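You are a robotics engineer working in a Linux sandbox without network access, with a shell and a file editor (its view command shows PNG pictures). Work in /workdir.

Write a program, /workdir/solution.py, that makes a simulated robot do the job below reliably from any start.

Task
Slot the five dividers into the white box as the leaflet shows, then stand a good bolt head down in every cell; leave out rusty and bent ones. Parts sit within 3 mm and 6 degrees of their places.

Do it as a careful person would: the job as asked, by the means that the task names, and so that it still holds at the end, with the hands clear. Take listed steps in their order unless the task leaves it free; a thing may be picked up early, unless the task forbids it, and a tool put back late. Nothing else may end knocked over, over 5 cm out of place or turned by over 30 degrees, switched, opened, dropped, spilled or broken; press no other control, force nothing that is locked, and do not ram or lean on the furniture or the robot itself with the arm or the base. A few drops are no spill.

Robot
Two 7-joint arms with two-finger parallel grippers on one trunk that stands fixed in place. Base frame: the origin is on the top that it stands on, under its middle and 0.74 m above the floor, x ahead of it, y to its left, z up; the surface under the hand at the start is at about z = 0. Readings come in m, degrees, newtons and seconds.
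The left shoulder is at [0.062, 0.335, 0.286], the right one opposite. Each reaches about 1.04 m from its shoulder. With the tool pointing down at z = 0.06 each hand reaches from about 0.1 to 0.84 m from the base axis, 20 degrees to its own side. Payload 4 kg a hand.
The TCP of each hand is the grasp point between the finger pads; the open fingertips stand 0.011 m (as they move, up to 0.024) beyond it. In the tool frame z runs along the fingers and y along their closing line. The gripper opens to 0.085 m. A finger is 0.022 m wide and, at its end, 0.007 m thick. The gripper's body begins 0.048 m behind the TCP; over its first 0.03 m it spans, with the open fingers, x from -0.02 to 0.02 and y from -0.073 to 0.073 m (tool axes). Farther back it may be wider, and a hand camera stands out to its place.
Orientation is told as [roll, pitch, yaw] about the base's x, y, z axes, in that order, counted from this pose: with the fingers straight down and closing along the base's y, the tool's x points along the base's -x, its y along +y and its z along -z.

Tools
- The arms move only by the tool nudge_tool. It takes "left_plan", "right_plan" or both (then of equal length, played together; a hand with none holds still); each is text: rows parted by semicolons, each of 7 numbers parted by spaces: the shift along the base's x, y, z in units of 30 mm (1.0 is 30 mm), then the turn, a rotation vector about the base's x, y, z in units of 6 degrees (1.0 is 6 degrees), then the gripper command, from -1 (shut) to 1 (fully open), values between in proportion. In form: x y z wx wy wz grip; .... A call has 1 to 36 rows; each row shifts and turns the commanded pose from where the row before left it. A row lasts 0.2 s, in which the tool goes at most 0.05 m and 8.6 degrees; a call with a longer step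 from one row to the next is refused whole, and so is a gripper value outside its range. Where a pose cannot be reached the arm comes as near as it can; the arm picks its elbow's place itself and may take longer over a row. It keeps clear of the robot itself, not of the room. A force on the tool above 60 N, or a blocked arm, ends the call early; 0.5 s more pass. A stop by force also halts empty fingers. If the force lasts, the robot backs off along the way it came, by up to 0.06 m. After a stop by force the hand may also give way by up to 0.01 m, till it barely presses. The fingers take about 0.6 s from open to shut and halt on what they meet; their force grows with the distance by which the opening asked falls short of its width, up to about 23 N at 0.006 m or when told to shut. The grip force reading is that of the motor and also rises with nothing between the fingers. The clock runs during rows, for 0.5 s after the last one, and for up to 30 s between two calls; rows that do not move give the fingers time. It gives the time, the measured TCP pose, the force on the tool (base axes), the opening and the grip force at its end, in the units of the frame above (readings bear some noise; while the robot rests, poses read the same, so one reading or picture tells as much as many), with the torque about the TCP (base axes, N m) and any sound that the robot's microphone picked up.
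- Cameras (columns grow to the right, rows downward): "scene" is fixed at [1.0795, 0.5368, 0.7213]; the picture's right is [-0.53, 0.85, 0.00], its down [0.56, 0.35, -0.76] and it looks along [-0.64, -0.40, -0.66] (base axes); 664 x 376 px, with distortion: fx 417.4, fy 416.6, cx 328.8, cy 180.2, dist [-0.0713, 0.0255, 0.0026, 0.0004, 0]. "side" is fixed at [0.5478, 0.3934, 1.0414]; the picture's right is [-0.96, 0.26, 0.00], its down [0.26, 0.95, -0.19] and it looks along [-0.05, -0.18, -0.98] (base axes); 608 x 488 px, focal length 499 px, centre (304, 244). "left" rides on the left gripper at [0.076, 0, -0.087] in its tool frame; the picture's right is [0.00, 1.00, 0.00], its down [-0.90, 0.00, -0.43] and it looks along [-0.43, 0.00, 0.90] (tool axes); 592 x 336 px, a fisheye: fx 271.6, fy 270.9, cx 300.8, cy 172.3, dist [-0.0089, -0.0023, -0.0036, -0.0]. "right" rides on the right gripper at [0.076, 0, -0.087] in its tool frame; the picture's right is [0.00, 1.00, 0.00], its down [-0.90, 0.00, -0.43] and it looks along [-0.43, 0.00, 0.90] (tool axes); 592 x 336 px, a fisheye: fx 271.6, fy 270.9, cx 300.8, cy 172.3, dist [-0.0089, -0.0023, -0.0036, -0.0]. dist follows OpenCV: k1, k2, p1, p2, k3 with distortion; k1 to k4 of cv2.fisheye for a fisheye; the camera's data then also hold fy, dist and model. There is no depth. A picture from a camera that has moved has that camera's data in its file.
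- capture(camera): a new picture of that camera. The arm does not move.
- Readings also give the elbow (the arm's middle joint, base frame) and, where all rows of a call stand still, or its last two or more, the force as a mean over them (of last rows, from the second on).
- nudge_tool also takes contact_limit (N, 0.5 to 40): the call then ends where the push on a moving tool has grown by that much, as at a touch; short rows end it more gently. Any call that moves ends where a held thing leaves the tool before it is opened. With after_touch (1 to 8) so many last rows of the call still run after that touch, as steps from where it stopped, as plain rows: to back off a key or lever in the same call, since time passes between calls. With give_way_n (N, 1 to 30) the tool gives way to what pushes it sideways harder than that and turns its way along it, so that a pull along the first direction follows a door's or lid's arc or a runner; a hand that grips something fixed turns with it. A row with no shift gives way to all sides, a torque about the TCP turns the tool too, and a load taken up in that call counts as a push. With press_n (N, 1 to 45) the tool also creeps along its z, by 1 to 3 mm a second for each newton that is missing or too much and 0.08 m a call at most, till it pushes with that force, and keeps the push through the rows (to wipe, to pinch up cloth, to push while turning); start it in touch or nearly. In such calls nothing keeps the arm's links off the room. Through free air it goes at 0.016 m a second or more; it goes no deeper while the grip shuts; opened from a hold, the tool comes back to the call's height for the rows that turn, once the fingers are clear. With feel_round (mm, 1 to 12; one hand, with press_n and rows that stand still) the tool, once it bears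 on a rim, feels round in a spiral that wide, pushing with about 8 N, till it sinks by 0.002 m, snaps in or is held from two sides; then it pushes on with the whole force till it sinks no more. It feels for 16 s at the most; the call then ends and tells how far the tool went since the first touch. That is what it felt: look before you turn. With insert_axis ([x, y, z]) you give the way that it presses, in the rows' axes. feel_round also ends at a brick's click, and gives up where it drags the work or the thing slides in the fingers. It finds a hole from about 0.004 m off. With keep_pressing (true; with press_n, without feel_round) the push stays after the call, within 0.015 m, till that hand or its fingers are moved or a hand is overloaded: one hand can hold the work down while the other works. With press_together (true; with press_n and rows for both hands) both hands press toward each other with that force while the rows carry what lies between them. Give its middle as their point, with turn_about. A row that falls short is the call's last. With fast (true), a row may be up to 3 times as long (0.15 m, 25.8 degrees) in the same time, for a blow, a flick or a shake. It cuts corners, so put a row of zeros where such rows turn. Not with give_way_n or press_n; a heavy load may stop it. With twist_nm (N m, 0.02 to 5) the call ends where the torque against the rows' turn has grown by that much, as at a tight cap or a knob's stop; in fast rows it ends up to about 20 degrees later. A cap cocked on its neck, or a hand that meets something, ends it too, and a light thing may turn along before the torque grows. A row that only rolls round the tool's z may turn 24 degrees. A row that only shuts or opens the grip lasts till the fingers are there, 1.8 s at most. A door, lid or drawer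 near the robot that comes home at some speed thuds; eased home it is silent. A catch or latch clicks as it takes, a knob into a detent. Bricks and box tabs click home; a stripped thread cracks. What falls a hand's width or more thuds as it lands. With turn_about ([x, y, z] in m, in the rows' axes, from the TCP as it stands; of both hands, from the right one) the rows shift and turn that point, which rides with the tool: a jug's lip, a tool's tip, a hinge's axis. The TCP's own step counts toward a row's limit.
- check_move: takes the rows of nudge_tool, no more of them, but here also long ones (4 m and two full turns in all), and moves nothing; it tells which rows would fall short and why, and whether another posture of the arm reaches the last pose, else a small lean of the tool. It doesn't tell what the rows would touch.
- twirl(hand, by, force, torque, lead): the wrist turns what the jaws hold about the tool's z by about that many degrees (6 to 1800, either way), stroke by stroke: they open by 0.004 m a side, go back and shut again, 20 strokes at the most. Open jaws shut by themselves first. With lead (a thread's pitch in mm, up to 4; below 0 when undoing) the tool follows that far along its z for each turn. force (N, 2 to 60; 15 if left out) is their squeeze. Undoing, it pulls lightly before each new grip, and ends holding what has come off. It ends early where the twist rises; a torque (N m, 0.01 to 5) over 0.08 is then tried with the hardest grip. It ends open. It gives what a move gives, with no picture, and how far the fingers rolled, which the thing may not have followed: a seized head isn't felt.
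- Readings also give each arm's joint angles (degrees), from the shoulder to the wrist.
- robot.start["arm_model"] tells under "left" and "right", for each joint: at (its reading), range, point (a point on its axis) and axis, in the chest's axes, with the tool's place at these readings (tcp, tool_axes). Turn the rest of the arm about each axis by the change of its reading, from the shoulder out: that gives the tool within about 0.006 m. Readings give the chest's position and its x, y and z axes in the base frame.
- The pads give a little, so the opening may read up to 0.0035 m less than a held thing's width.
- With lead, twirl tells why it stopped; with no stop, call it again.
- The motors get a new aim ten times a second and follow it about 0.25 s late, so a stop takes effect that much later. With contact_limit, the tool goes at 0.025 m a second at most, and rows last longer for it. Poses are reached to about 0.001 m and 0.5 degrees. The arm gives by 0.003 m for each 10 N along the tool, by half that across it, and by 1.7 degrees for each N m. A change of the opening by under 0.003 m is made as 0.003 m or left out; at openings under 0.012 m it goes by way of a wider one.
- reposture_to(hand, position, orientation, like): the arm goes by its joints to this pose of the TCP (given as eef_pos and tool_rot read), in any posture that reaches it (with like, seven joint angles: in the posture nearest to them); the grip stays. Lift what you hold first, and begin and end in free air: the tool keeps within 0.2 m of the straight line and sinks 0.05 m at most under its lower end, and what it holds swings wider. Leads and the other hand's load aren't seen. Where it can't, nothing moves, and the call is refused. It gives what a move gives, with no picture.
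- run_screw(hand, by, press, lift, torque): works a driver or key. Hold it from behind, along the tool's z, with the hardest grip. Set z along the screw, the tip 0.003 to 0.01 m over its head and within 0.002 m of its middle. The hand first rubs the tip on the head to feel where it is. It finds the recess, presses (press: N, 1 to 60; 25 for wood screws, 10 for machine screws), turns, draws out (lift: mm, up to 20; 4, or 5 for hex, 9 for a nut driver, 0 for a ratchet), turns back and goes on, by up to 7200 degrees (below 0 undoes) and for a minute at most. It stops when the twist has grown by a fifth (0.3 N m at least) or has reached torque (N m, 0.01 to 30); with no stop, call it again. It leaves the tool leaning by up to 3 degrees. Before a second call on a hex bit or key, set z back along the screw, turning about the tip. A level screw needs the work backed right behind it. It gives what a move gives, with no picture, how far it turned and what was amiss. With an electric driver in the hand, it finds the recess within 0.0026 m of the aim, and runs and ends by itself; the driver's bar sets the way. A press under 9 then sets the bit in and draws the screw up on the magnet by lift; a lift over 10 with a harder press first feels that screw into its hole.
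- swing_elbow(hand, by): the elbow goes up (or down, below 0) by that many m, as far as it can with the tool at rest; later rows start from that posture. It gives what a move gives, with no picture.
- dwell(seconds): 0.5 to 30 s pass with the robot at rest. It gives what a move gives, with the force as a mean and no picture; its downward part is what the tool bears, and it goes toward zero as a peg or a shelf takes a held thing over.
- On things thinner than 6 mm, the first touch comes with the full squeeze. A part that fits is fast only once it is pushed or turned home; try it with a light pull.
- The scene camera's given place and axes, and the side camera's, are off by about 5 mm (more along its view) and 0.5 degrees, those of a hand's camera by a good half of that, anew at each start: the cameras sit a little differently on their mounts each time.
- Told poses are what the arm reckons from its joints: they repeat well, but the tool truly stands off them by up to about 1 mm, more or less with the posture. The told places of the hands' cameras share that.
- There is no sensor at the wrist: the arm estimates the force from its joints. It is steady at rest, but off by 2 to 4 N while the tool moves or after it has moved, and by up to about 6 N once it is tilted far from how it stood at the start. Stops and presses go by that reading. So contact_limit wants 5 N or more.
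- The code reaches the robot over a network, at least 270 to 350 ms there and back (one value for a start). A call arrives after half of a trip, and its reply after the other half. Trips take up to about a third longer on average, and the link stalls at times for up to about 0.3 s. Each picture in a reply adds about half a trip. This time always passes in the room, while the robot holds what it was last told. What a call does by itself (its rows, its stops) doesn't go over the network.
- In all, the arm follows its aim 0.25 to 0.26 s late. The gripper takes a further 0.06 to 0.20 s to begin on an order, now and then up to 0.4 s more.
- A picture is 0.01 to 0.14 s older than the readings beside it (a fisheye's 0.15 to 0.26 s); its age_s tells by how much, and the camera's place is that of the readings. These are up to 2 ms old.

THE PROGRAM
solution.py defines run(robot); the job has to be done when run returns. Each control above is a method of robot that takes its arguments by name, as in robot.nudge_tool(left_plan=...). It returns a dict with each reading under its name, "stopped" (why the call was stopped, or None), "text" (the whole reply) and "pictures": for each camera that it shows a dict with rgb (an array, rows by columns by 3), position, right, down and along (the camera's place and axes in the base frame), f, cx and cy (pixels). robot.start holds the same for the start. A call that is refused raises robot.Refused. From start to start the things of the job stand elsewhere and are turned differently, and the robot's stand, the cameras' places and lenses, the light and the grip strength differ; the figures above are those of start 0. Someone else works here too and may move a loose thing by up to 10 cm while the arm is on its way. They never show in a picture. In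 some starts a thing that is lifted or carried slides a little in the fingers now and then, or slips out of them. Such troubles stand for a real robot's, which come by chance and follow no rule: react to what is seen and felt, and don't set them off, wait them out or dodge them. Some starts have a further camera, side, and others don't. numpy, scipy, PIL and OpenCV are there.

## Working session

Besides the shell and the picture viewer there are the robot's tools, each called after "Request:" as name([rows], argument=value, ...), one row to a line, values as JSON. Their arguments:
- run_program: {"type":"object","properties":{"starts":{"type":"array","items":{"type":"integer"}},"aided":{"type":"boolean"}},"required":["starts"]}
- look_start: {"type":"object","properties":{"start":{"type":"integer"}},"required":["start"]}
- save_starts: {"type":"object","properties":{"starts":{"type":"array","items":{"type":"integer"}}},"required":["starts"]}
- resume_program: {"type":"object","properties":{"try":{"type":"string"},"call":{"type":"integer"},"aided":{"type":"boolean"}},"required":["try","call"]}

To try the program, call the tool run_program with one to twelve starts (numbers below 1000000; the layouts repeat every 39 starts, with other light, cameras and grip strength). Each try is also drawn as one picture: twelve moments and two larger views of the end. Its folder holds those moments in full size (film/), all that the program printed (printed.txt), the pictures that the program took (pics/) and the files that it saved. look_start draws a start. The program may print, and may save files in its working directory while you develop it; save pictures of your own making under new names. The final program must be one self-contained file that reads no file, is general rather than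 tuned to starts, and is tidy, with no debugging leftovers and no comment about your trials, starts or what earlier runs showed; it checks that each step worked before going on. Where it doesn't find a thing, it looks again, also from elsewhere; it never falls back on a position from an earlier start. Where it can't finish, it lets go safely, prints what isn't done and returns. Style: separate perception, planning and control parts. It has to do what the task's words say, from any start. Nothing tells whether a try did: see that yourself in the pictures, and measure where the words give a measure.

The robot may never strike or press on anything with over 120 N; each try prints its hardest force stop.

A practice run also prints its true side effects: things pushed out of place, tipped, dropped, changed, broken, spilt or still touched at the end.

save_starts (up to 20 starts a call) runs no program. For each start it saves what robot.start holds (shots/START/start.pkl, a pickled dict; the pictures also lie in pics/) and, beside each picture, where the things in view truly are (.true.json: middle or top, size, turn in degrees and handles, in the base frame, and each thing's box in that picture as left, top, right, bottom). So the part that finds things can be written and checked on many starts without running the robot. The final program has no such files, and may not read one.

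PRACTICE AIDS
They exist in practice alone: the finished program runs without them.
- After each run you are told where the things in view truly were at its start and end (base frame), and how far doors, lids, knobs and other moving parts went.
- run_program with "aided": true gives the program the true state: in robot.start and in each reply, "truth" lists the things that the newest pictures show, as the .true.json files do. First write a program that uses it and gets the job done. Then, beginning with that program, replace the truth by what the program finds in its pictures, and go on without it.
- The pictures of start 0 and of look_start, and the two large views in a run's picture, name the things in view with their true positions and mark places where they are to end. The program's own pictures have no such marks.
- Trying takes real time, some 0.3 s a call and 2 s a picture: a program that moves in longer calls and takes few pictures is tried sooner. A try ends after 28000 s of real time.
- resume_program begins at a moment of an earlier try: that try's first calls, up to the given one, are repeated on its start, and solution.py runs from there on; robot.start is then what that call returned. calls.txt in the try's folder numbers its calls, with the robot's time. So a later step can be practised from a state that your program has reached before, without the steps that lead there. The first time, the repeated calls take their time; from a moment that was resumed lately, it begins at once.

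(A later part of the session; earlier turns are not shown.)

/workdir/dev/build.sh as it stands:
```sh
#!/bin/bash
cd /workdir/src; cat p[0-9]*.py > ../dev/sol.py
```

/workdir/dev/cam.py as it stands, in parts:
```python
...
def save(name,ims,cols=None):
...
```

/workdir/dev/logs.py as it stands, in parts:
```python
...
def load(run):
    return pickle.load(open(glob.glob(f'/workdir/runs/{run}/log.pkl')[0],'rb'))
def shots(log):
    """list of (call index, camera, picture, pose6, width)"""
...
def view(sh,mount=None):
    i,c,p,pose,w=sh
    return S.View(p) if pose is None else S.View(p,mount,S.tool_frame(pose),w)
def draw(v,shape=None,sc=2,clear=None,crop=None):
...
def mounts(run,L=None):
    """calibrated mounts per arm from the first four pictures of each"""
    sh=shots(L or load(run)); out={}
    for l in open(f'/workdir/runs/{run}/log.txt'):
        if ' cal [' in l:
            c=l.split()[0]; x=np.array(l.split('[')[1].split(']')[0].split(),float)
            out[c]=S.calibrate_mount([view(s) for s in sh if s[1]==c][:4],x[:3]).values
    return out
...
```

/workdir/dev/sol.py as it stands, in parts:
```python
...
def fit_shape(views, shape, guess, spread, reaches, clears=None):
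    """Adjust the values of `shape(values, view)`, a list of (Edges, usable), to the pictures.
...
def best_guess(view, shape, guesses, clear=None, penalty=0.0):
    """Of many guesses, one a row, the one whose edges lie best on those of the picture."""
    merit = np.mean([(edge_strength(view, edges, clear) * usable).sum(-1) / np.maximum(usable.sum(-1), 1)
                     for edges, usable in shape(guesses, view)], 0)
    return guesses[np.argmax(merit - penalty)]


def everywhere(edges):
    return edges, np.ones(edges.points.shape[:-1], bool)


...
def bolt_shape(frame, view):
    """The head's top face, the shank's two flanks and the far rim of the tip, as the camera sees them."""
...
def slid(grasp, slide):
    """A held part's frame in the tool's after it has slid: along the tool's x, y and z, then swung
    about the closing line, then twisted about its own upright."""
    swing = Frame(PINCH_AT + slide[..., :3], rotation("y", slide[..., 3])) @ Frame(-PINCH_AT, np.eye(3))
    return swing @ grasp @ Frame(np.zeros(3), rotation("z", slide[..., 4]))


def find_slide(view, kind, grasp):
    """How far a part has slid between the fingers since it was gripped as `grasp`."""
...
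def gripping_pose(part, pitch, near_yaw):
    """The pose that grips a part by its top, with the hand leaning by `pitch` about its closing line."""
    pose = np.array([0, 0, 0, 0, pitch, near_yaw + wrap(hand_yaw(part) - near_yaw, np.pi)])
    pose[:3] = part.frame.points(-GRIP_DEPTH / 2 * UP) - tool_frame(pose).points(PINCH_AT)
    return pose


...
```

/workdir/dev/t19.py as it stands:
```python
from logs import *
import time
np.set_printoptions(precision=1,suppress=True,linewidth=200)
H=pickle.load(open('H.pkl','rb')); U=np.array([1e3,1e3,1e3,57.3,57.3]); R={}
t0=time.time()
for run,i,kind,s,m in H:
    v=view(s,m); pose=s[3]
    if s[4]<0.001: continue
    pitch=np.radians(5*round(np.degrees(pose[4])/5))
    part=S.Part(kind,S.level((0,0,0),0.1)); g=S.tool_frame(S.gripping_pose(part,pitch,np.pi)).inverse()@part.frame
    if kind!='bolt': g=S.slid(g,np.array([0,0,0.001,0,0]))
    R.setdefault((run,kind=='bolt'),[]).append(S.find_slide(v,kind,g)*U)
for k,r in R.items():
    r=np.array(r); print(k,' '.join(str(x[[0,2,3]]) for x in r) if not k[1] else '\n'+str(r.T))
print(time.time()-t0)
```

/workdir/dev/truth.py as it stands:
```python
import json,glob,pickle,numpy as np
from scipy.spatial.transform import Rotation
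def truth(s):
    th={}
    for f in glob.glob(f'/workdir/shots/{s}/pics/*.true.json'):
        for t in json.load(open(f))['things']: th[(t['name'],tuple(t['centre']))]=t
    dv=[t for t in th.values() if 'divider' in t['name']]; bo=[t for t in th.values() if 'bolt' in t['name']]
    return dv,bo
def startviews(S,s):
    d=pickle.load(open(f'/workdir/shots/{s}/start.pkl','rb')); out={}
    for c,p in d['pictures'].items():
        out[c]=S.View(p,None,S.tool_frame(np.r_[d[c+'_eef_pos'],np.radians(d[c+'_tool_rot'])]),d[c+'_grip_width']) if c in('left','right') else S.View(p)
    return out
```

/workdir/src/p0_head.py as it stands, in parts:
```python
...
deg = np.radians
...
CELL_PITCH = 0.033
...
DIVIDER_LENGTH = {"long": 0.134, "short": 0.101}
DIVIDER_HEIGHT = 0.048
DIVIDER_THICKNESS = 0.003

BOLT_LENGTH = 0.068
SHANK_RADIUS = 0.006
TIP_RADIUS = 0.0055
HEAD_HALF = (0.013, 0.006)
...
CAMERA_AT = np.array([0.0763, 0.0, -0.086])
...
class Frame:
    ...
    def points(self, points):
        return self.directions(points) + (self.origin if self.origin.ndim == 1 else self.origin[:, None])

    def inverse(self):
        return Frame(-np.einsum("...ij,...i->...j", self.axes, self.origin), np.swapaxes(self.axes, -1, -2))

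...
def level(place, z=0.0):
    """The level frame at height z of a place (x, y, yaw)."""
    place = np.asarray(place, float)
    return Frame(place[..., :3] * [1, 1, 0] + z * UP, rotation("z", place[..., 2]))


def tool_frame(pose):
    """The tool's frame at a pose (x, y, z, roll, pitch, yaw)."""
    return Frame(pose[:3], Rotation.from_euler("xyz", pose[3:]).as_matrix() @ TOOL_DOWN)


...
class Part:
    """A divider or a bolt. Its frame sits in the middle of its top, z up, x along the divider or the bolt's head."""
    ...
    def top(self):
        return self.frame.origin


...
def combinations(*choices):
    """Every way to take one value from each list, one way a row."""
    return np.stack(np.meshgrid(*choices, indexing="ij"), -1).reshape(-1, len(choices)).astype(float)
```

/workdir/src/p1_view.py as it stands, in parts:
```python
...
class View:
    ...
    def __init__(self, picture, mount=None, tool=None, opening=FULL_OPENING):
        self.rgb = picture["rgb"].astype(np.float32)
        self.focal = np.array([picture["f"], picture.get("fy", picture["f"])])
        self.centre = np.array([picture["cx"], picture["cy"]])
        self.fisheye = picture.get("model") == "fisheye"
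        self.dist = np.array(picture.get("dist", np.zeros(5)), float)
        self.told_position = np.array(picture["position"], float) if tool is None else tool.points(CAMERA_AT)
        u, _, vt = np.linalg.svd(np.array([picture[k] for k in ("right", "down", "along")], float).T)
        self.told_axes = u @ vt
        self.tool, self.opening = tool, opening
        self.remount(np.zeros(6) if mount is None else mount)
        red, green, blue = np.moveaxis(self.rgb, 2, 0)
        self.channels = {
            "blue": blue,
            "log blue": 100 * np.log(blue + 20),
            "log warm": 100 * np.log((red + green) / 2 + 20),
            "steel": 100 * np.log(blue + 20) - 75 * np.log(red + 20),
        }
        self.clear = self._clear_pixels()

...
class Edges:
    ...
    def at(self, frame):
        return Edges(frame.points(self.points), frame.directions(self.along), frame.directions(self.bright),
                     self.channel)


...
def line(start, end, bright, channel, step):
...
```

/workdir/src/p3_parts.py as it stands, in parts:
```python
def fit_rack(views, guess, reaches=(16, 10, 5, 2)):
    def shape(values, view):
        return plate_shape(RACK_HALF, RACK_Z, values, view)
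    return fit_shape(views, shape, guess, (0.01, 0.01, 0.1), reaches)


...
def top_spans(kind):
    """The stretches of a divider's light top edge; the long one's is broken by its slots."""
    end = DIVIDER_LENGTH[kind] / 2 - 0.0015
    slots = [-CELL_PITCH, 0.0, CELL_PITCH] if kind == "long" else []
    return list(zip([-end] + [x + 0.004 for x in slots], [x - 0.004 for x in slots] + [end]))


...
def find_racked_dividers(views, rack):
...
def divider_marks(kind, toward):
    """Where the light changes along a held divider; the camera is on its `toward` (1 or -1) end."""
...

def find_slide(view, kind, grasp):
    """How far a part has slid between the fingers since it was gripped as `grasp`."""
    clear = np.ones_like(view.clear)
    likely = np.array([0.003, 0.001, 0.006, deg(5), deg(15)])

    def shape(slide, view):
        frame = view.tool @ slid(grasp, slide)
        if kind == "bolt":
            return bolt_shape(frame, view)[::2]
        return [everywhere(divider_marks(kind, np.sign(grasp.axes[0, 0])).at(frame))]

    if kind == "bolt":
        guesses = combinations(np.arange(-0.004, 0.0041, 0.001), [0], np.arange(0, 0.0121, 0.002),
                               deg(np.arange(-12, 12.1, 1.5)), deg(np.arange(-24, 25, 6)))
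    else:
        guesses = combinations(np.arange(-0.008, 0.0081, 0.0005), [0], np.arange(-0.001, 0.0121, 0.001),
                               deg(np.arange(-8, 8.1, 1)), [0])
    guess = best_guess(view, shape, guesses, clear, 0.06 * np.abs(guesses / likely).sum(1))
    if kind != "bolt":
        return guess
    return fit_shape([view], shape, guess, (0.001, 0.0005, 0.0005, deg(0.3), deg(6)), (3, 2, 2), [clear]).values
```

```bash
cd /workdir/dev; cat > t20.py <<'E'
from logs import *
np.set_printoptions(precision=1,suppress=True,linewidth=200)
H=pickle.load(open('H.pkl','rb')); U=np.array([1e3,1e3,1e3,57.3,57.3]); R={}; ims=[]
for run,i,kind,s,m in H:
    v=view(s,m); pose=s[3]
    if s[4]<0.001 or kind!='bolt': continue
    part=S.Part(kind,S.level((0,0,0),0.1)); g=S.tool_frame(S.gripping_pose(part,0,np.pi)).inverse()@part.frame
    cl=np.ones_like(v.clear)
    def sh(k): return lambda x,view: S.bolt_shape(view.tool@S.slid(g,x),view)[k:k+1]
    a=S.fit_shape([v],sh(0),np.zeros(5),(0.003,0.002,1e-5,1e-5,0.2),(4,3,2),[cl]); b=S.fit_shape([v],sh(2),np.zeros(5),(0.003,1e-5,1e-5,1e-5,1e-5),(4,3,2),[cl])
    R.setdefault((run,s[1]),[]).append([a.values[0]*1e3,b.values[0]*1e3,a.values[4]*57.3,a.share,b.share])
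    if run=='007_start2' and len(ims)<16:
        x=S.find_slide(v,kind,g)
        ims.append(draw(v,S.bolt_shape(v.tool@S.slid(g,x),v)[::2],4,cl)[135*4:260*4,270*4:335*4])
        c=cv2.resize(((v.channels['steel']-50)*2.5).clip(0,255).astype(np.uint8),None,fx=4,fy=4,interpolation=cv2.INTER_CUBIC); ims.append(c[135*4:260*4,270*4:335*4])
for k,r in R.items(): print(k,'\n',np.array(r).T)
save('a.png',ims[4:],6)
E
python3 t20.py
```

```text
('006_start0', 'left') 
 [[ 1.8  1.3  2.   1.1  1.   1.2  1.2]
 [ 1.4  1.1  1.7  0.8  0.7  0.9  2.7]
 [-0.7 -0.3 -0.  -0.1 -0.1 -0.1 -0. ]
 [ 0.9  1.   0.8  0.9  1.   1.   0.8]
 [ 0.8  0.6  0.8  0.7  0.7  0.8  0.9]]
('006_start0', 'right') 
 [[-0.9 -0.9  2.  -1.1 -1.2]
 [-0.6 -0.6 -1.  -0.2 -0.6]
 [-0.3 -0.5 -0.4 -0.3 -0.6]
 [ 0.8  0.6  0.6  0.8  0.8]
 [ 1.   0.8  1.   1.   0.8]]
('007_start1', 'left') 
 [[ 0.2 -0.7  1.3  0.5  0.3  0.5  1.1  0.2 -0.  -0.4  0.5]
 [ 0.  -0.4  1.5  0.9  0.7  0.7  0.2  0.1  0.2 -0.2  0.9]
 [-0.9  0.2 -1.9 -0.5  1.1 -0.2  0.6 -1.2  2.7 -0.1  0.8]
 [ 0.8  0.6  0.9  0.7  0.6  0.9  0.6  0.6  0.7  0.7  0.6]
 [ 0.8  1.   1.   0.7  1.   1.   0.4  1.   1.   0.9  1. ]]
('007_start2', 'left') 
 [[ 0.7  0.1  0.5  0.2  0.3  1.9  0.5]
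 [ 1.6  1.8  2.4 -0.5  2.   0.4  0.2]
 [-0.1 -1.6  0.2 -0.7 -1.8  1.8 -0.2]
 [ 0.6  0.8  0.6  0.8  0.8  0.6  0.8]
 [ 0.8  0.9  0.9  0.8  1.   0.6  0.8]]
('007_start2', 'right') 
 [[-0.2  0.4  0.   1. ]
 [ 1.   1.9  1.2  1.4]
 [-0.8 -0.3  1.6 -0.5]
 [ 0.7  0.8  0.9  0.8]
 [ 0.7  0.8  0.9  0.6]]
('007_start3', 'left') 
 [[-0.8 -0.3  1.1  0.3  0.5 -0.5  0. ]
 [ 0.7  1.4  2.9  1.8  2.5  1.   1.2]
 [ 0.2  0.3  0.2 -0.1 -0.  -0.4 -0.3]
 [ 0.9  0.9  0.9  0.7  0.9  0.8  0.9]
 [ 1.   1.   1.   1.   1.   1.   1. ]]
('007_start3', 'right') 
 [[-0.   0.1 -0. ]
 [ 0.7  0.7  0.6]
 [-0.  -0.3  0. ]
 [ 1.   0.8  0.9]
 [ 1.   1.   0.9]]
('007_start4', 'left') 
 [[ 0.5  0.4  0.5 -0.2 -0.2  0.6 -0.2]
 [ 1.6  1.8  1.8  1.3  1.5  1.4  1. ]
 [-2.  -2.2  0.7  0.  -0.4 -0.9 -0.8]
 [ 0.9  0.8  0.7  0.8  0.8  0.6  0.8]
 [ 0.7  0.9  0.9  0.7  0.7  0.8  0.8]]
('007_start4', 'right') 
 [[-0.2 -0.4  0.3  0.5]
 [ 0.8  0.5  1.4  1.7]
 [ 0.5 -0.   2.5  1. ]
 [ 0.9  0.9  0.8  0.8]
 [ 0.9  0.9  0.9  0.9]]
('007_start10', 'right') 
 [[ 0.  -0.9 -0.3]
 [ 0.8 -0.2  0.6]
 [-0.4 -0.2 -2.2]
 [ 0.9  0.7  0.7]
 [ 1.   0.9  1. ]]
('007_start10', 'left') 
 [[-0.2  0.1  0.2  0.1]
 [ 0.2  1.   1.1  0.9]
 [-1.2 -1.2  0.  -0.9]
 [ 0.9  1.   0.9  0.9]
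 [ 0.9  0.6  0.8  0.9]]
('007_start11', 'right') 
 [[-0.2  0.5  0.4  0.6  1.9  1.4  1.3  1.3  0.5  1.2  1.4  0.2]
 [ 0.2  0.8  0.9  1.2  2.8  2.6  2.5  2.4  2.2  2.1  2.4  1. ]
 [ 0.8 -0.3 -0.1 -0.2 -1.7 -0.5 -0.3 -1.  -0.2 -2.2 -0.6 -0.5]
 [ 1.   0.8  0.8  1.   0.8  0.9  1.   0.7  1.   1.   0.9  0.8]
 [ 0.8  0.8  0.8  0.8  1.   0.8  0.8  0.9  0.8  0.7  0.9  0.8]]
```

View /workdir/view/a.png

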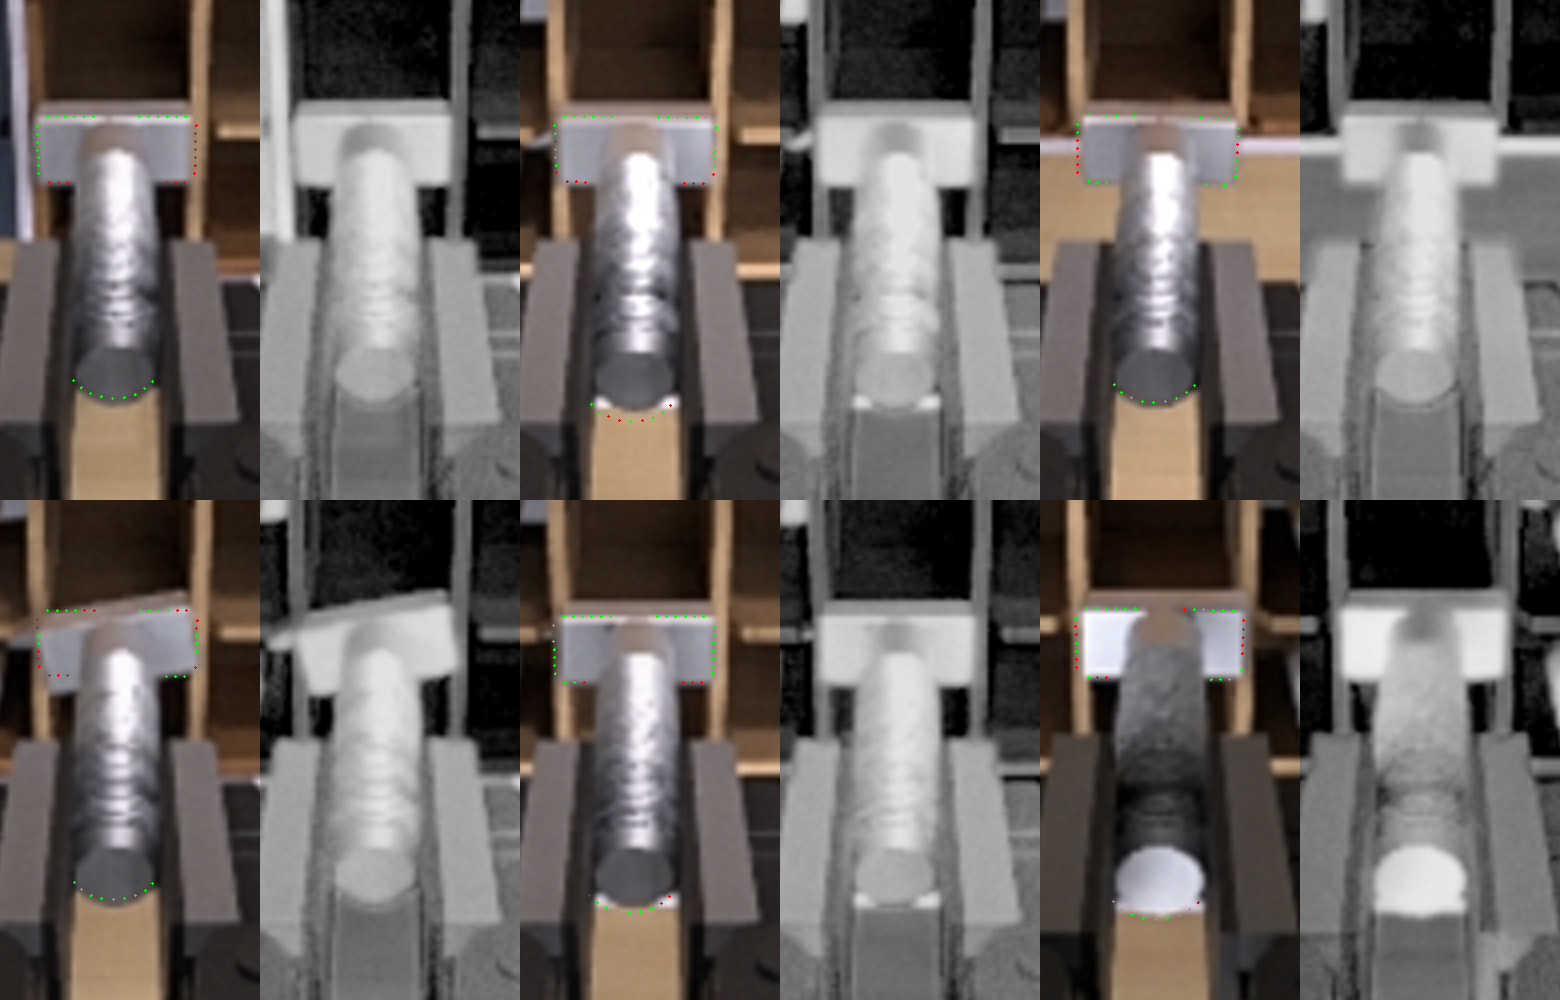

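```bash
cd /workdir; python3 - <<'E'
p='/workdir/src/p1_view.py'; s=open(p).read()
s=s.replace('"steel": 100 * np.log(blue + 20) - 75 * np.log(red + 20),','"steel": blue - 0.55 * red,')
open(p,'w').write(s)
p='/workdir/src/p0_head.py'; s=open(p).read()
s=s.replace('TIP_RADIUS = 0.0055','TIP_RADIUS = 0.005')
open(p,'w').write(s)
p='/workdir/src/p3_parts.py'; s=open(p).read()
i=s.index('def find_slide')
s=s[:i]+'''def find_slide(view, kind, grasp):
    """How far a part has slid between the fingers since it was gripped as `grasp`."""
    clear = np.ones_like(view.clear)
    toward = np.sign(grasp.inverse().points(CAMERA_AT))

    def shape(slide, view):
        frame = view.tool @ slid(grasp, slide)
        if kind != "bolt":
            return [everywhere(divider_marks(kind, toward[0]).at(frame))]
        (x, y), (head, _, tip) = HEAD_HALF, bolt_shape(frame, view)
        foot = line((0.001 - x, toward[1] * y, -BOLT_LENGTH), (x - 0.001, toward[1] * y, -BOLT_LENGTH),
                    (0, -toward[1], 0), "steel", 0.0015)
        return [head, everywhere(foot.at(frame)), tip]

    if kind == "bolt":
        guesses = combinations(np.arange(-0.004, 0.0041, 0.001), [0], [0, 0.003, 0.005, 0.007, 0.009, 0.011],
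                               deg([0, -3, 3, -5, 5, -7, 7, -9, 9, -11, 11]), deg(np.arange(-24, 25, 4)))
    else:
        guesses = combinations(np.arange(-0.008, 0.0081, 0.0005), [0], np.arange(-0.001, 0.0121, 0.001),
                               deg([0, -2, 2, -3, 3, -4, 4, -6, 6, -8, 8]), [0])
    unlikely = np.abs(guesses) @ [20, 0, 8, 0.5, 0.05] + 0.1 * (guesses[:, 3] != 0) + 0.04 * (guesses[:, 2] > 0.002)
    guess = best_guess(view, shape, guesses, clear, unlikely)
    if kind != "bolt":
        return guess
    return fit_shape([view], shape, guess, (0.001, 0.0005, 0.0001, deg(0.05), deg(6)), (2, 2), [clear]).values


'''
open(p,'w').write(s)
E
dev/build.sh; cd dev; python3 t19.py
```

```text
('006_start0', False) [-1.  0.  2.] [-1.5  1.   0. ] [0. 0. 0.] [0. 0. 0.] [0. 0. 0.]
('006_start0', True) 
[[ 0.1  0.7  0.2  0.3  0.1  0.4 -0.3 -1.2 -1.  -1.9 -1.1 -1.2]
 [ 0.1  0.5  0.4  0.2  0.4 -0.  -0.1  0.  -0.1  0.3  0.1  0.1]
 [ 3.   0.   3.   0.   0.  -0.   3.   0.   0.   0.   0.   0. ]
 [-0.   0.  -0.   0.  -0.  -0.  -0.  -0.  -0.  -0.  -0.  -0. ]
 [ 0.1  2.6  0.5  1.4  0.6 -0.2 -0.2 -0.5 -0.4 -0.4 -0.1 -0.6]]
('007_start1', False) [0. 0. 0.] [0. 1. 0.] [-1. -1.  0.] [-1.5  0.   0. ] [-1.  0.  0.]
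('007_start1', True) 
[[ 0.  -0.9  1.   0.3 -0.1  0.3  0.8 -0.1 -0.3 -0.8 -0. ]
 [-0.1  0.3  0.2 -0.1  0.3  0.1  0.   0.1  0.2  0.1 -0.4]
 [-0.   0.   0.   0.   0.   0.   0.  -0.   0.   0.   0. ]
 [ 0.  -0.  -0.   0.  -0.  -0.  -0.   0.  -0.  -0.  -0. ]
 [-0.4  0.  -0.4 -0.4  1.1  0.8  0.4 -0.3  1.3  0.2  0.8]]
('007_start2', False) [-1.  0.  2.] [1. 2. 4.] [0. 0. 0.] [0. 0. 0.] [0. 0. 0.]
('007_start2', True) 
[[-1.3 -0.4 -0.1 -0.4 -1.1 -0.2 -0.2 -0.5 -1.3 -0.4  0.6]
 [ 0.2  0.1  0.2 -0.2  0.2 -0.1 -0.2 -0.2  0.2  0.2  0.1]
 [ 3.  -0.  -0.   0.   3.   0.  -0.  -0.   3.  -0.   0. ]
 [-0.   0.   0.   0.  -0.  -0.   0.  -0.  -0.  -0.   0. ]
 [-0.1 -0.2  0.6  0.8 -2.1 11.1  0.4  0.  -0.2  1.2 -0.1]]
('007_start3', False) [-3.5  2.   0. ] [-2.  1.  0.] [-0.5  0.   0. ] [-0.5  0.   0. ] [0. 0. 0.]
('007_start3', True) 
[[-1.5 -0.7  0.8 -0.4  0.2 -0.9 -0.1  0.  -0.1 -0.4]
 [ 0.5  0.1  0.1  0.1  0.1  0.1  0.   0.1  0.3  0.3]
 [-0.   0.  -0.  -0.  -0.   0.   0.   0.   0.   0. ]
 [ 0.   0.   0.  -0.   0.   0.  -0.  -0.  -0.  -0. ]
 [ 1.   0.6  0.1  0.4  0.  -1.1 -0.1 -0.4 -0.4  1.5]]
('007_start4', False) [-1.  2.  0.] [0. 1. 0.] [0. 0. 0.] [0. 0. 0.] [0. 0. 0.]
('007_start4', True) 
[[-0.1 -0.1 -0.1 -1.  -0.3 -0.1 -0.4 -0.5 -0.6 -0.  -1.2]
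 [ 0.1 -0.  -0.  -0.2  0.1  0.3  0.2  0.1  0.1 -0.1 -0. ]
 [ 0.   0.  -0.   0.   0.   0.  -0.  -0.  -0.   0.   3. ]
 [-0.   0.   0.  -0.  -0.  -0.  -0.  -0.  -0.  -0.  -0. ]
 [ 0.2 -0.2  0.9  0.7 -0.4 -0.1 -0.2  0.5  0.3  2.   1.4]]
('007_start10', False) [0. 0. 0.] [-1.  1.  0.] [-0.5  0.   0. ] [0. 0. 0.] [-0.5  0.   0. ]
('007_start10', True) 
[[-0.4 -1.2 -0.6 -0.3 -0.  -0.2 -0.2]
 [ 0.   0.4  0.4 -0.1  0.  -0.   0.1]
 [-0.   0.  -0.   0.   0.   0.   0. ]
 [-0.  -0.  -0.  -0.  -0.  -0.  -0. ]
 [-0.1  1.1 -0.4  0.1 -0.3  0.1 -0.4]]
('007_start11', False) [0. 2. 0.] [1. 2. 0.] [0.5 0.  0. ] [0. 0. 0.] [-0.5  0.   0. ]
('007_start11', True) 
[[-0.5  0.4  0.   0.4  1.7 -0.4 -0.4  0.9 -1.1  1.  -0.2 -0.1]
 [-0.1 -0.3  0.1  0.2  0.4 -0.2 -0.1 -0.1  0.   0.2 -0.   0.1]
 [ 0.   0.   0.   0.  -0.   3.   3.  -0.   3.   0.   3.   0. ]
 [-0.  -0.  -0.   0.  -0.  -0.  -0.  -0.  -0.  -0.  -0.  -0. ]
 [ 0.7  0.8 -0.5  0.1 -0.8  0.2 -0.7 -1.5 -0.  -2.6 -1.9 -0.2]]
16.485234022140503
```

```bash
cd /workdir; python3 - <<'E'
p='/workdir/src/p3_parts.py'; s=open(p).read()
s=s.replace('''    end = DIVIDER_LENGTH[kind] / 2 - 0.0015
    slots = [-CELL_PITCH, 0.0, CELL_PITCH] if kind == "long" else []
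    return list(zip([-end] + [x + 0.004 for x in slots], [x - 0.004 for x in slots] + [end]))''','''    end = DIVIDER_LENGTH[kind] / 2 - CHAMFER[0]
    slots = np.array([-CELL_PITCH, 0.0, CELL_PITCH] if kind == "long" else [])
    return list(zip([-end, *slots + SLOT_MOUTH], [*slots - SLOT_MOUTH, end]))''')
s=s.replace('''    end = DIVIDER_LENGTH[kind] / 2 - 0.0015
    marks = [(end + 0.0015, 0.0045 - DIVIDER_HEIGHT, -1)]
    if kind == "long":
        marks += [(end, 0, -1), (CELL_PITCH + 0.004, 0, 1), (-CELL_PITCH - 0.004, 0, -1), (-end, 0, 1)]''','''    marks = [(DIVIDER_LENGTH[kind] / 2, CHAMFER[1] - DIVIDER_HEIGHT, -1)]
    if kind == "long":
        (far, far_slot), *_, (near_slot, near) = top_spans(kind)
        marks += [(near, 0, -1), (near_slot, 0, 1), (far_slot, 0, -1), (far, 0, 1)]''')
s=s.replace("+ 0.1 * (guesses[:, 3] != 0)","+ 0.2 * (guesses[:, 3] != 0)")
open(p,'w').write(s)
p='/workdir/src/p0_head.py'; s=open(p).read()
s=s.replace('DIVIDER_THICKNESS = 0.003\n','DIVIDER_THICKNESS = 0.003\nCHAMFER = (0.0025, 0.0045)\nSLOT_MOUTH = 0.0043\n')
open(p,'w').write(s)
E
dev/build.sh; cd dev; python3 t19.py | grep False; grep -h "^\[Part" ../runs/007_start3/log.txt | cut -c1-400
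cat > t21.py <<'E'
from logs import *
from truth import truth
import re
np.set_printoptions(precision=1,suppress=True,linewidth=200)
RK={}
for run in ['006_start0']+[f'007_start{s}' for s in (1,2,3,4,10,11)]:
    L=load(run); sh=shots(L); M=mounts(run,L); vs=[view(s,M[s[1]][3:]) for s in sh[4:6]]
    rk=np.array(re.search(r'^rack \[(.*?)\]',open(f'/workdir/runs/{run}/log.txt').read(),re.M).group(1).split(),float)
    RK[run]=(vs,rk); f=S.fit_rack(vs,rk); dv,bo=truth(int(run[9:])); out=[]
    for p in S.find_racked_dividers(vs,f.values):
        t=min(dv,key=lambda t:np.linalg.norm(np.array(t['centre'][:2])-p.top[:2]))
        out.append(p.kind[0]+str(p.frame.inverse().points(np.array(t['centre']))[:2]*-1e3)+str(S.level(f.values).inverse().points(p.top)[:1]*1e3))
    print(run,*out)
pickle.dump(RK,open('RK.pkl','wb'))
E
python3 t21.py
```

```text
('006_start0', False) [0. 0. 0.] [-1.  0.  0.] [0. 0. 0.] [0. 0. 0.] [0. 0. 0.]
('007_start1', False) [0. 0. 0.] [0. 1. 0.] [-1. -1.  0.] [-1.5  0.   0. ] [-1.  0.  0.]
('007_start2', False) [-0.5  0.   0. ] [-1.5  7.   0. ] [0. 0. 0.] [0. 0. 0.] [0. 0. 0.]
('007_start3', False) [-2.5  1.   0. ] [-2.  0.  0.] [-0.5  0.   0. ] [-0.5  0.   0. ] [0. 0. 0.]
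('007_start4', False) [-1.  2.  0.] [0.5 0.  0. ] [0. 0. 0.] [0. 0. 0.] [0. 0. 0.]
('007_start10', False) [0. 0. 0.] [-0.5 -1.   0. ] [-0.5  0.   0. ] [0. 0. 0.] [-0.5  0.   0. ]
('007_start11', False) [ 1. -1.  0.] [1. 1. 0.] [0.5 0.  0. ] [0. 0. 0.] [-0.5  0.   0. ]
[Part(kind='long', pose=array([0.73550494, 0.10241223, 0.14886617]), top=0.06), Part(kind='long', pose=array([0.73018379, 0.13786554, 0.14922623]), top=0.06), Part(kind='short', pose=array([0.72535881, 0.17311923, 0.14430836]), top=0.06), Part(kind='short', pose=array([0.71954073, 0.20888496, 0.15076683]), top=0.06), Part(kind='short', pose=array([0.71372645, 0.24403521, 0.14939031]), top=0.06)]
006_start0 l[-0.4 -0.3][-0.5] l[-0.9 -0.5][-0.5] s[ 0.7 -0.6][0.5] s[-0.3 -0.6][-0.] s[ 0.3 -0.9][-0.]
007_start1 s[1.8 1.1][1.5] s[2.1 0. ][1.5] s[ 0.7 -0. ][0.5] l[0.3 0.2][0.5] l[0.3 0.5][1.]
007_start2 l[0.5 0.2][-0.5] l[ 0.2 -0. ][-0.5] s[ 1.  -0.2][0.5] s[ 0.2 -0.3][0.] s[ 0.9 -0.6][0.]
007_start3 l[0.7 1.3][0.5] l[-0.   1.7][-0.] s[1.1 1.1][1.5] s[-0.8  0.9][-0.] s[-1.   1.2][-0.]
007_start4 s[0.4 0.5][0.5] s[0.4 0.1][0.5] s[-0.1 -0.2][0.] l[ 0.4 -0.4][0.5] l[ 0.9 -0.8][1.]
007_start10 s[0.7 0.3][1.] s[0.6 0.5][1.] s[ 0.3 -0.6][1.] l[0.1 0.1][1.] l[ 0.6 -0.1][1.]
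007_start11 s[ 0.6 -0. ][0.5] s[-0.6 -0.3][0.] s[ 0.1 -0.6][0.] l[ 0.2 -0.3][0.] l[-0.5 -0.4][0.]
```

```bash
cd /workdir; ls; ls src dev runs; wc -l src/*.py; cat src/p0*.py
```

```text
dev
pics
runs
shots
solution.py
src
start0
view
dev:
D.pkl
F.pkl
H.pkl
RK.pkl
T.pkl
build.sh
cam.py
corr0.npy
dbg.py
logs.py
m.py
mk7.py
mk8.py
montage.py
sol.py
sol_old1.py
src_old1
t1.py
t10.py
t11.py
t12.py
t13.py
t14.py
t15.py
t16.py
t17.py
t18.py
t19.py
t2.py
t20.py
t21.py
t3.py
t4.py
t5.py
t6.py
t7.py
t8.py
t9.py
truth.py
x_first.py
x_survey.py

runs:
003_start0
004_start0
005_start0
005_start1
005_start10
005_start11
005_start34
006_start0
007_start1
007_start10
007_start11
007_start2
007_start3
007_start4

src:
p0_head.py
p1_view.py
p2_fit.py
p3_parts.py
p4_plan.py
p5_arm.py
  144 src/p0_head.py
  222 src/p1_view.py
  141 src/p2_fit.py
  233 src/p3_parts.py
  119 src/p4_plan.py
  103 src/p5_arm.py
  962 total
"""Slot five dividers into a box, then stand a good bolt head down in each of its twelve cells.

Lengths are in metres and angles in radians. The file has four parts: the parts' shapes,
perception, planning and control.
"""
from dataclasses import dataclass

import cv2
import numpy as np
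from scipy.ndimage import gaussian_filter1d, map_coordinates, maximum_filter
from scipy.optimize import least_squares
from scipy.spatial.transform import Rotation

deg = np.radians
UP = np.array([0.0, 0.0, 1.0])

# ======================================================================================
# Shapes of the parts and of the hand
# ======================================================================================

RIM_Z = 0.063
RIM_INNER = (0.0675, 0.051)
RIM_OUTER = (0.0705, 0.054)
FLOOR_Z = 0.014
CELL_PITCH = 0.033
CELL_HALF = 0.015

PLATE_Z = 0.012
RACK_HALF = (0.080, 0.095)
RACK_Z = 0.010
RACK_PITCH = 0.036
TRAY_HALF = (0.118, 0.078)
TRAY_Z = 0.023
POCKET_RADIUS = 0.015
POCKETS = [(0.046 * i, 0.050 * j) for i in range(-2, 3) for j in range(-1, 2)]

DIVIDER_LENGTH = {"long": 0.134, "short": 0.101}
DIVIDER_HEIGHT = 0.048
DIVIDER_THICKNESS = 0.003
CHAMFER = (0.0025, 0.0045)
SLOT_MOUTH = 0.0043

BOLT_LENGTH = 0.068
SHANK_RADIUS = 0.006
TIP_RADIUS = 0.005
HEAD_HALF = (0.013, 0.006)
HEAD_HEIGHT = 0.008

HEIGHT = {"long": DIVIDER_HEIGHT, "short": DIVIDER_HEIGHT, "bolt": BOLT_LENGTH}
THICKNESS = {"long": DIVIDER_THICKNESS, "short": DIVIDER_THICKNESS, "bolt": 2 * SHANK_RADIUS}

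FULL_OPENING = 0.085
FINGER_REACH = 0.024
GRIP_DEPTH = 0.015
PINCH_AT = np.array([0.0, 0.0, FINGER_REACH - GRIP_DEPTH / 2])
CAMERA_AT = np.array([0.0763, 0.0, -0.086])
TOOL_DOWN = np.diag([-1.0, 1.0, -1.0])


def rotation(axis, angle):
    """The matrix of a turn about "x", "y" or "z"; a stack of them for an array of angles."""
    angle = np.asarray(angle, float)
    return Rotation.from_euler(axis, angle.reshape(-1, 1)).as_matrix().reshape(*angle.shape, 3, 3)


def wrap(angle, period=2 * np.pi):
    return (angle + period / 2) % period - period / 2


@dataclass
class Frame:
    """A position and three axes, or a stack of such."""
    origin: np.ndarray
    axes: np.ndarray

    @property
    def yaw(self):
        return np.arctan2(self.axes[1, 0], self.axes[0, 0])

    def directions(self, vectors):
        return np.asarray(vectors, float) @ np.swapaxes(self.axes, -1, -2)

    def points(self, points):
        return self.directions(points) + (self.origin if self.origin.ndim == 1 else self.origin[:, None])

    def inverse(self):
        return Frame(-np.einsum("...ij,...i->...j", self.axes, self.origin), np.swapaxes(self.axes, -1, -2))

    def __matmul__(self, other):
        return Frame(self.origin + np.einsum("...ij,...j->...i", self.axes, other.origin), self.axes @ other.axes)


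def level(place, z=0.0):
    """The level frame at height z of a place (x, y, yaw)."""
    place = np.asarray(place, float)
    return Frame(place[..., :3] * [1, 1, 0] + z * UP, rotation("z", place[..., 2]))


def tool_frame(pose):
    """The tool's frame at a pose (x, y, z, roll, pitch, yaw)."""
    return Frame(pose[:3], Rotation.from_euler("xyz", pose[3:]).as_matrix() @ TOOL_DOWN)


@dataclass
class Part:
    """A divider or a bolt. Its frame sits in the middle of its top, z up, x along the divider or the bolt's head."""
    kind: str
    frame: Frame

    @property
    def top(self):
        return self.frame.origin


@dataclass(frozen=True)
class Seat:
    """Where a part belongs, in the box's frame."""
    kind: str
    x: float
    y: float
    yaw: float = 0.0

    def goal(self, box):
        return Part(self.kind, level(box) @ level((self.x, self.y, self.yaw), FLOOR_Z + HEIGHT[self.kind]))

    def __str__(self):
        name = "bolt" if self.kind == "bolt" else self.kind + " divider"
        return f"{name} at ({1000 * self.x:+.0f}, {1000 * self.y:+.0f}) mm from the box's middle"


DIVIDER_SEATS = ([Seat("long", 0.0, j * CELL_PITCH) for j in (-0.5, 0.5)]
                 + [Seat("short", i * CELL_PITCH, 0.0, np.pi / 2) for i in (0, -1, 1)])
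BOLT_SEATS = [Seat("bolt", i * CELL_PITCH, j * CELL_PITCH) for i in (-1.5, -0.5, 0.5, 1.5) for j in (-1, 0, 1)]


def corners(x, y, z):
    return np.array([[a, b, c] for a in x for b in y for c in z], float)


def combinations(*choices):
    """Every way to take one value from each list, one way a row."""
    return np.stack(np.meshgrid(*choices, indexing="ij"), -1).reshape(-1, len(choices)).astype(float)
```

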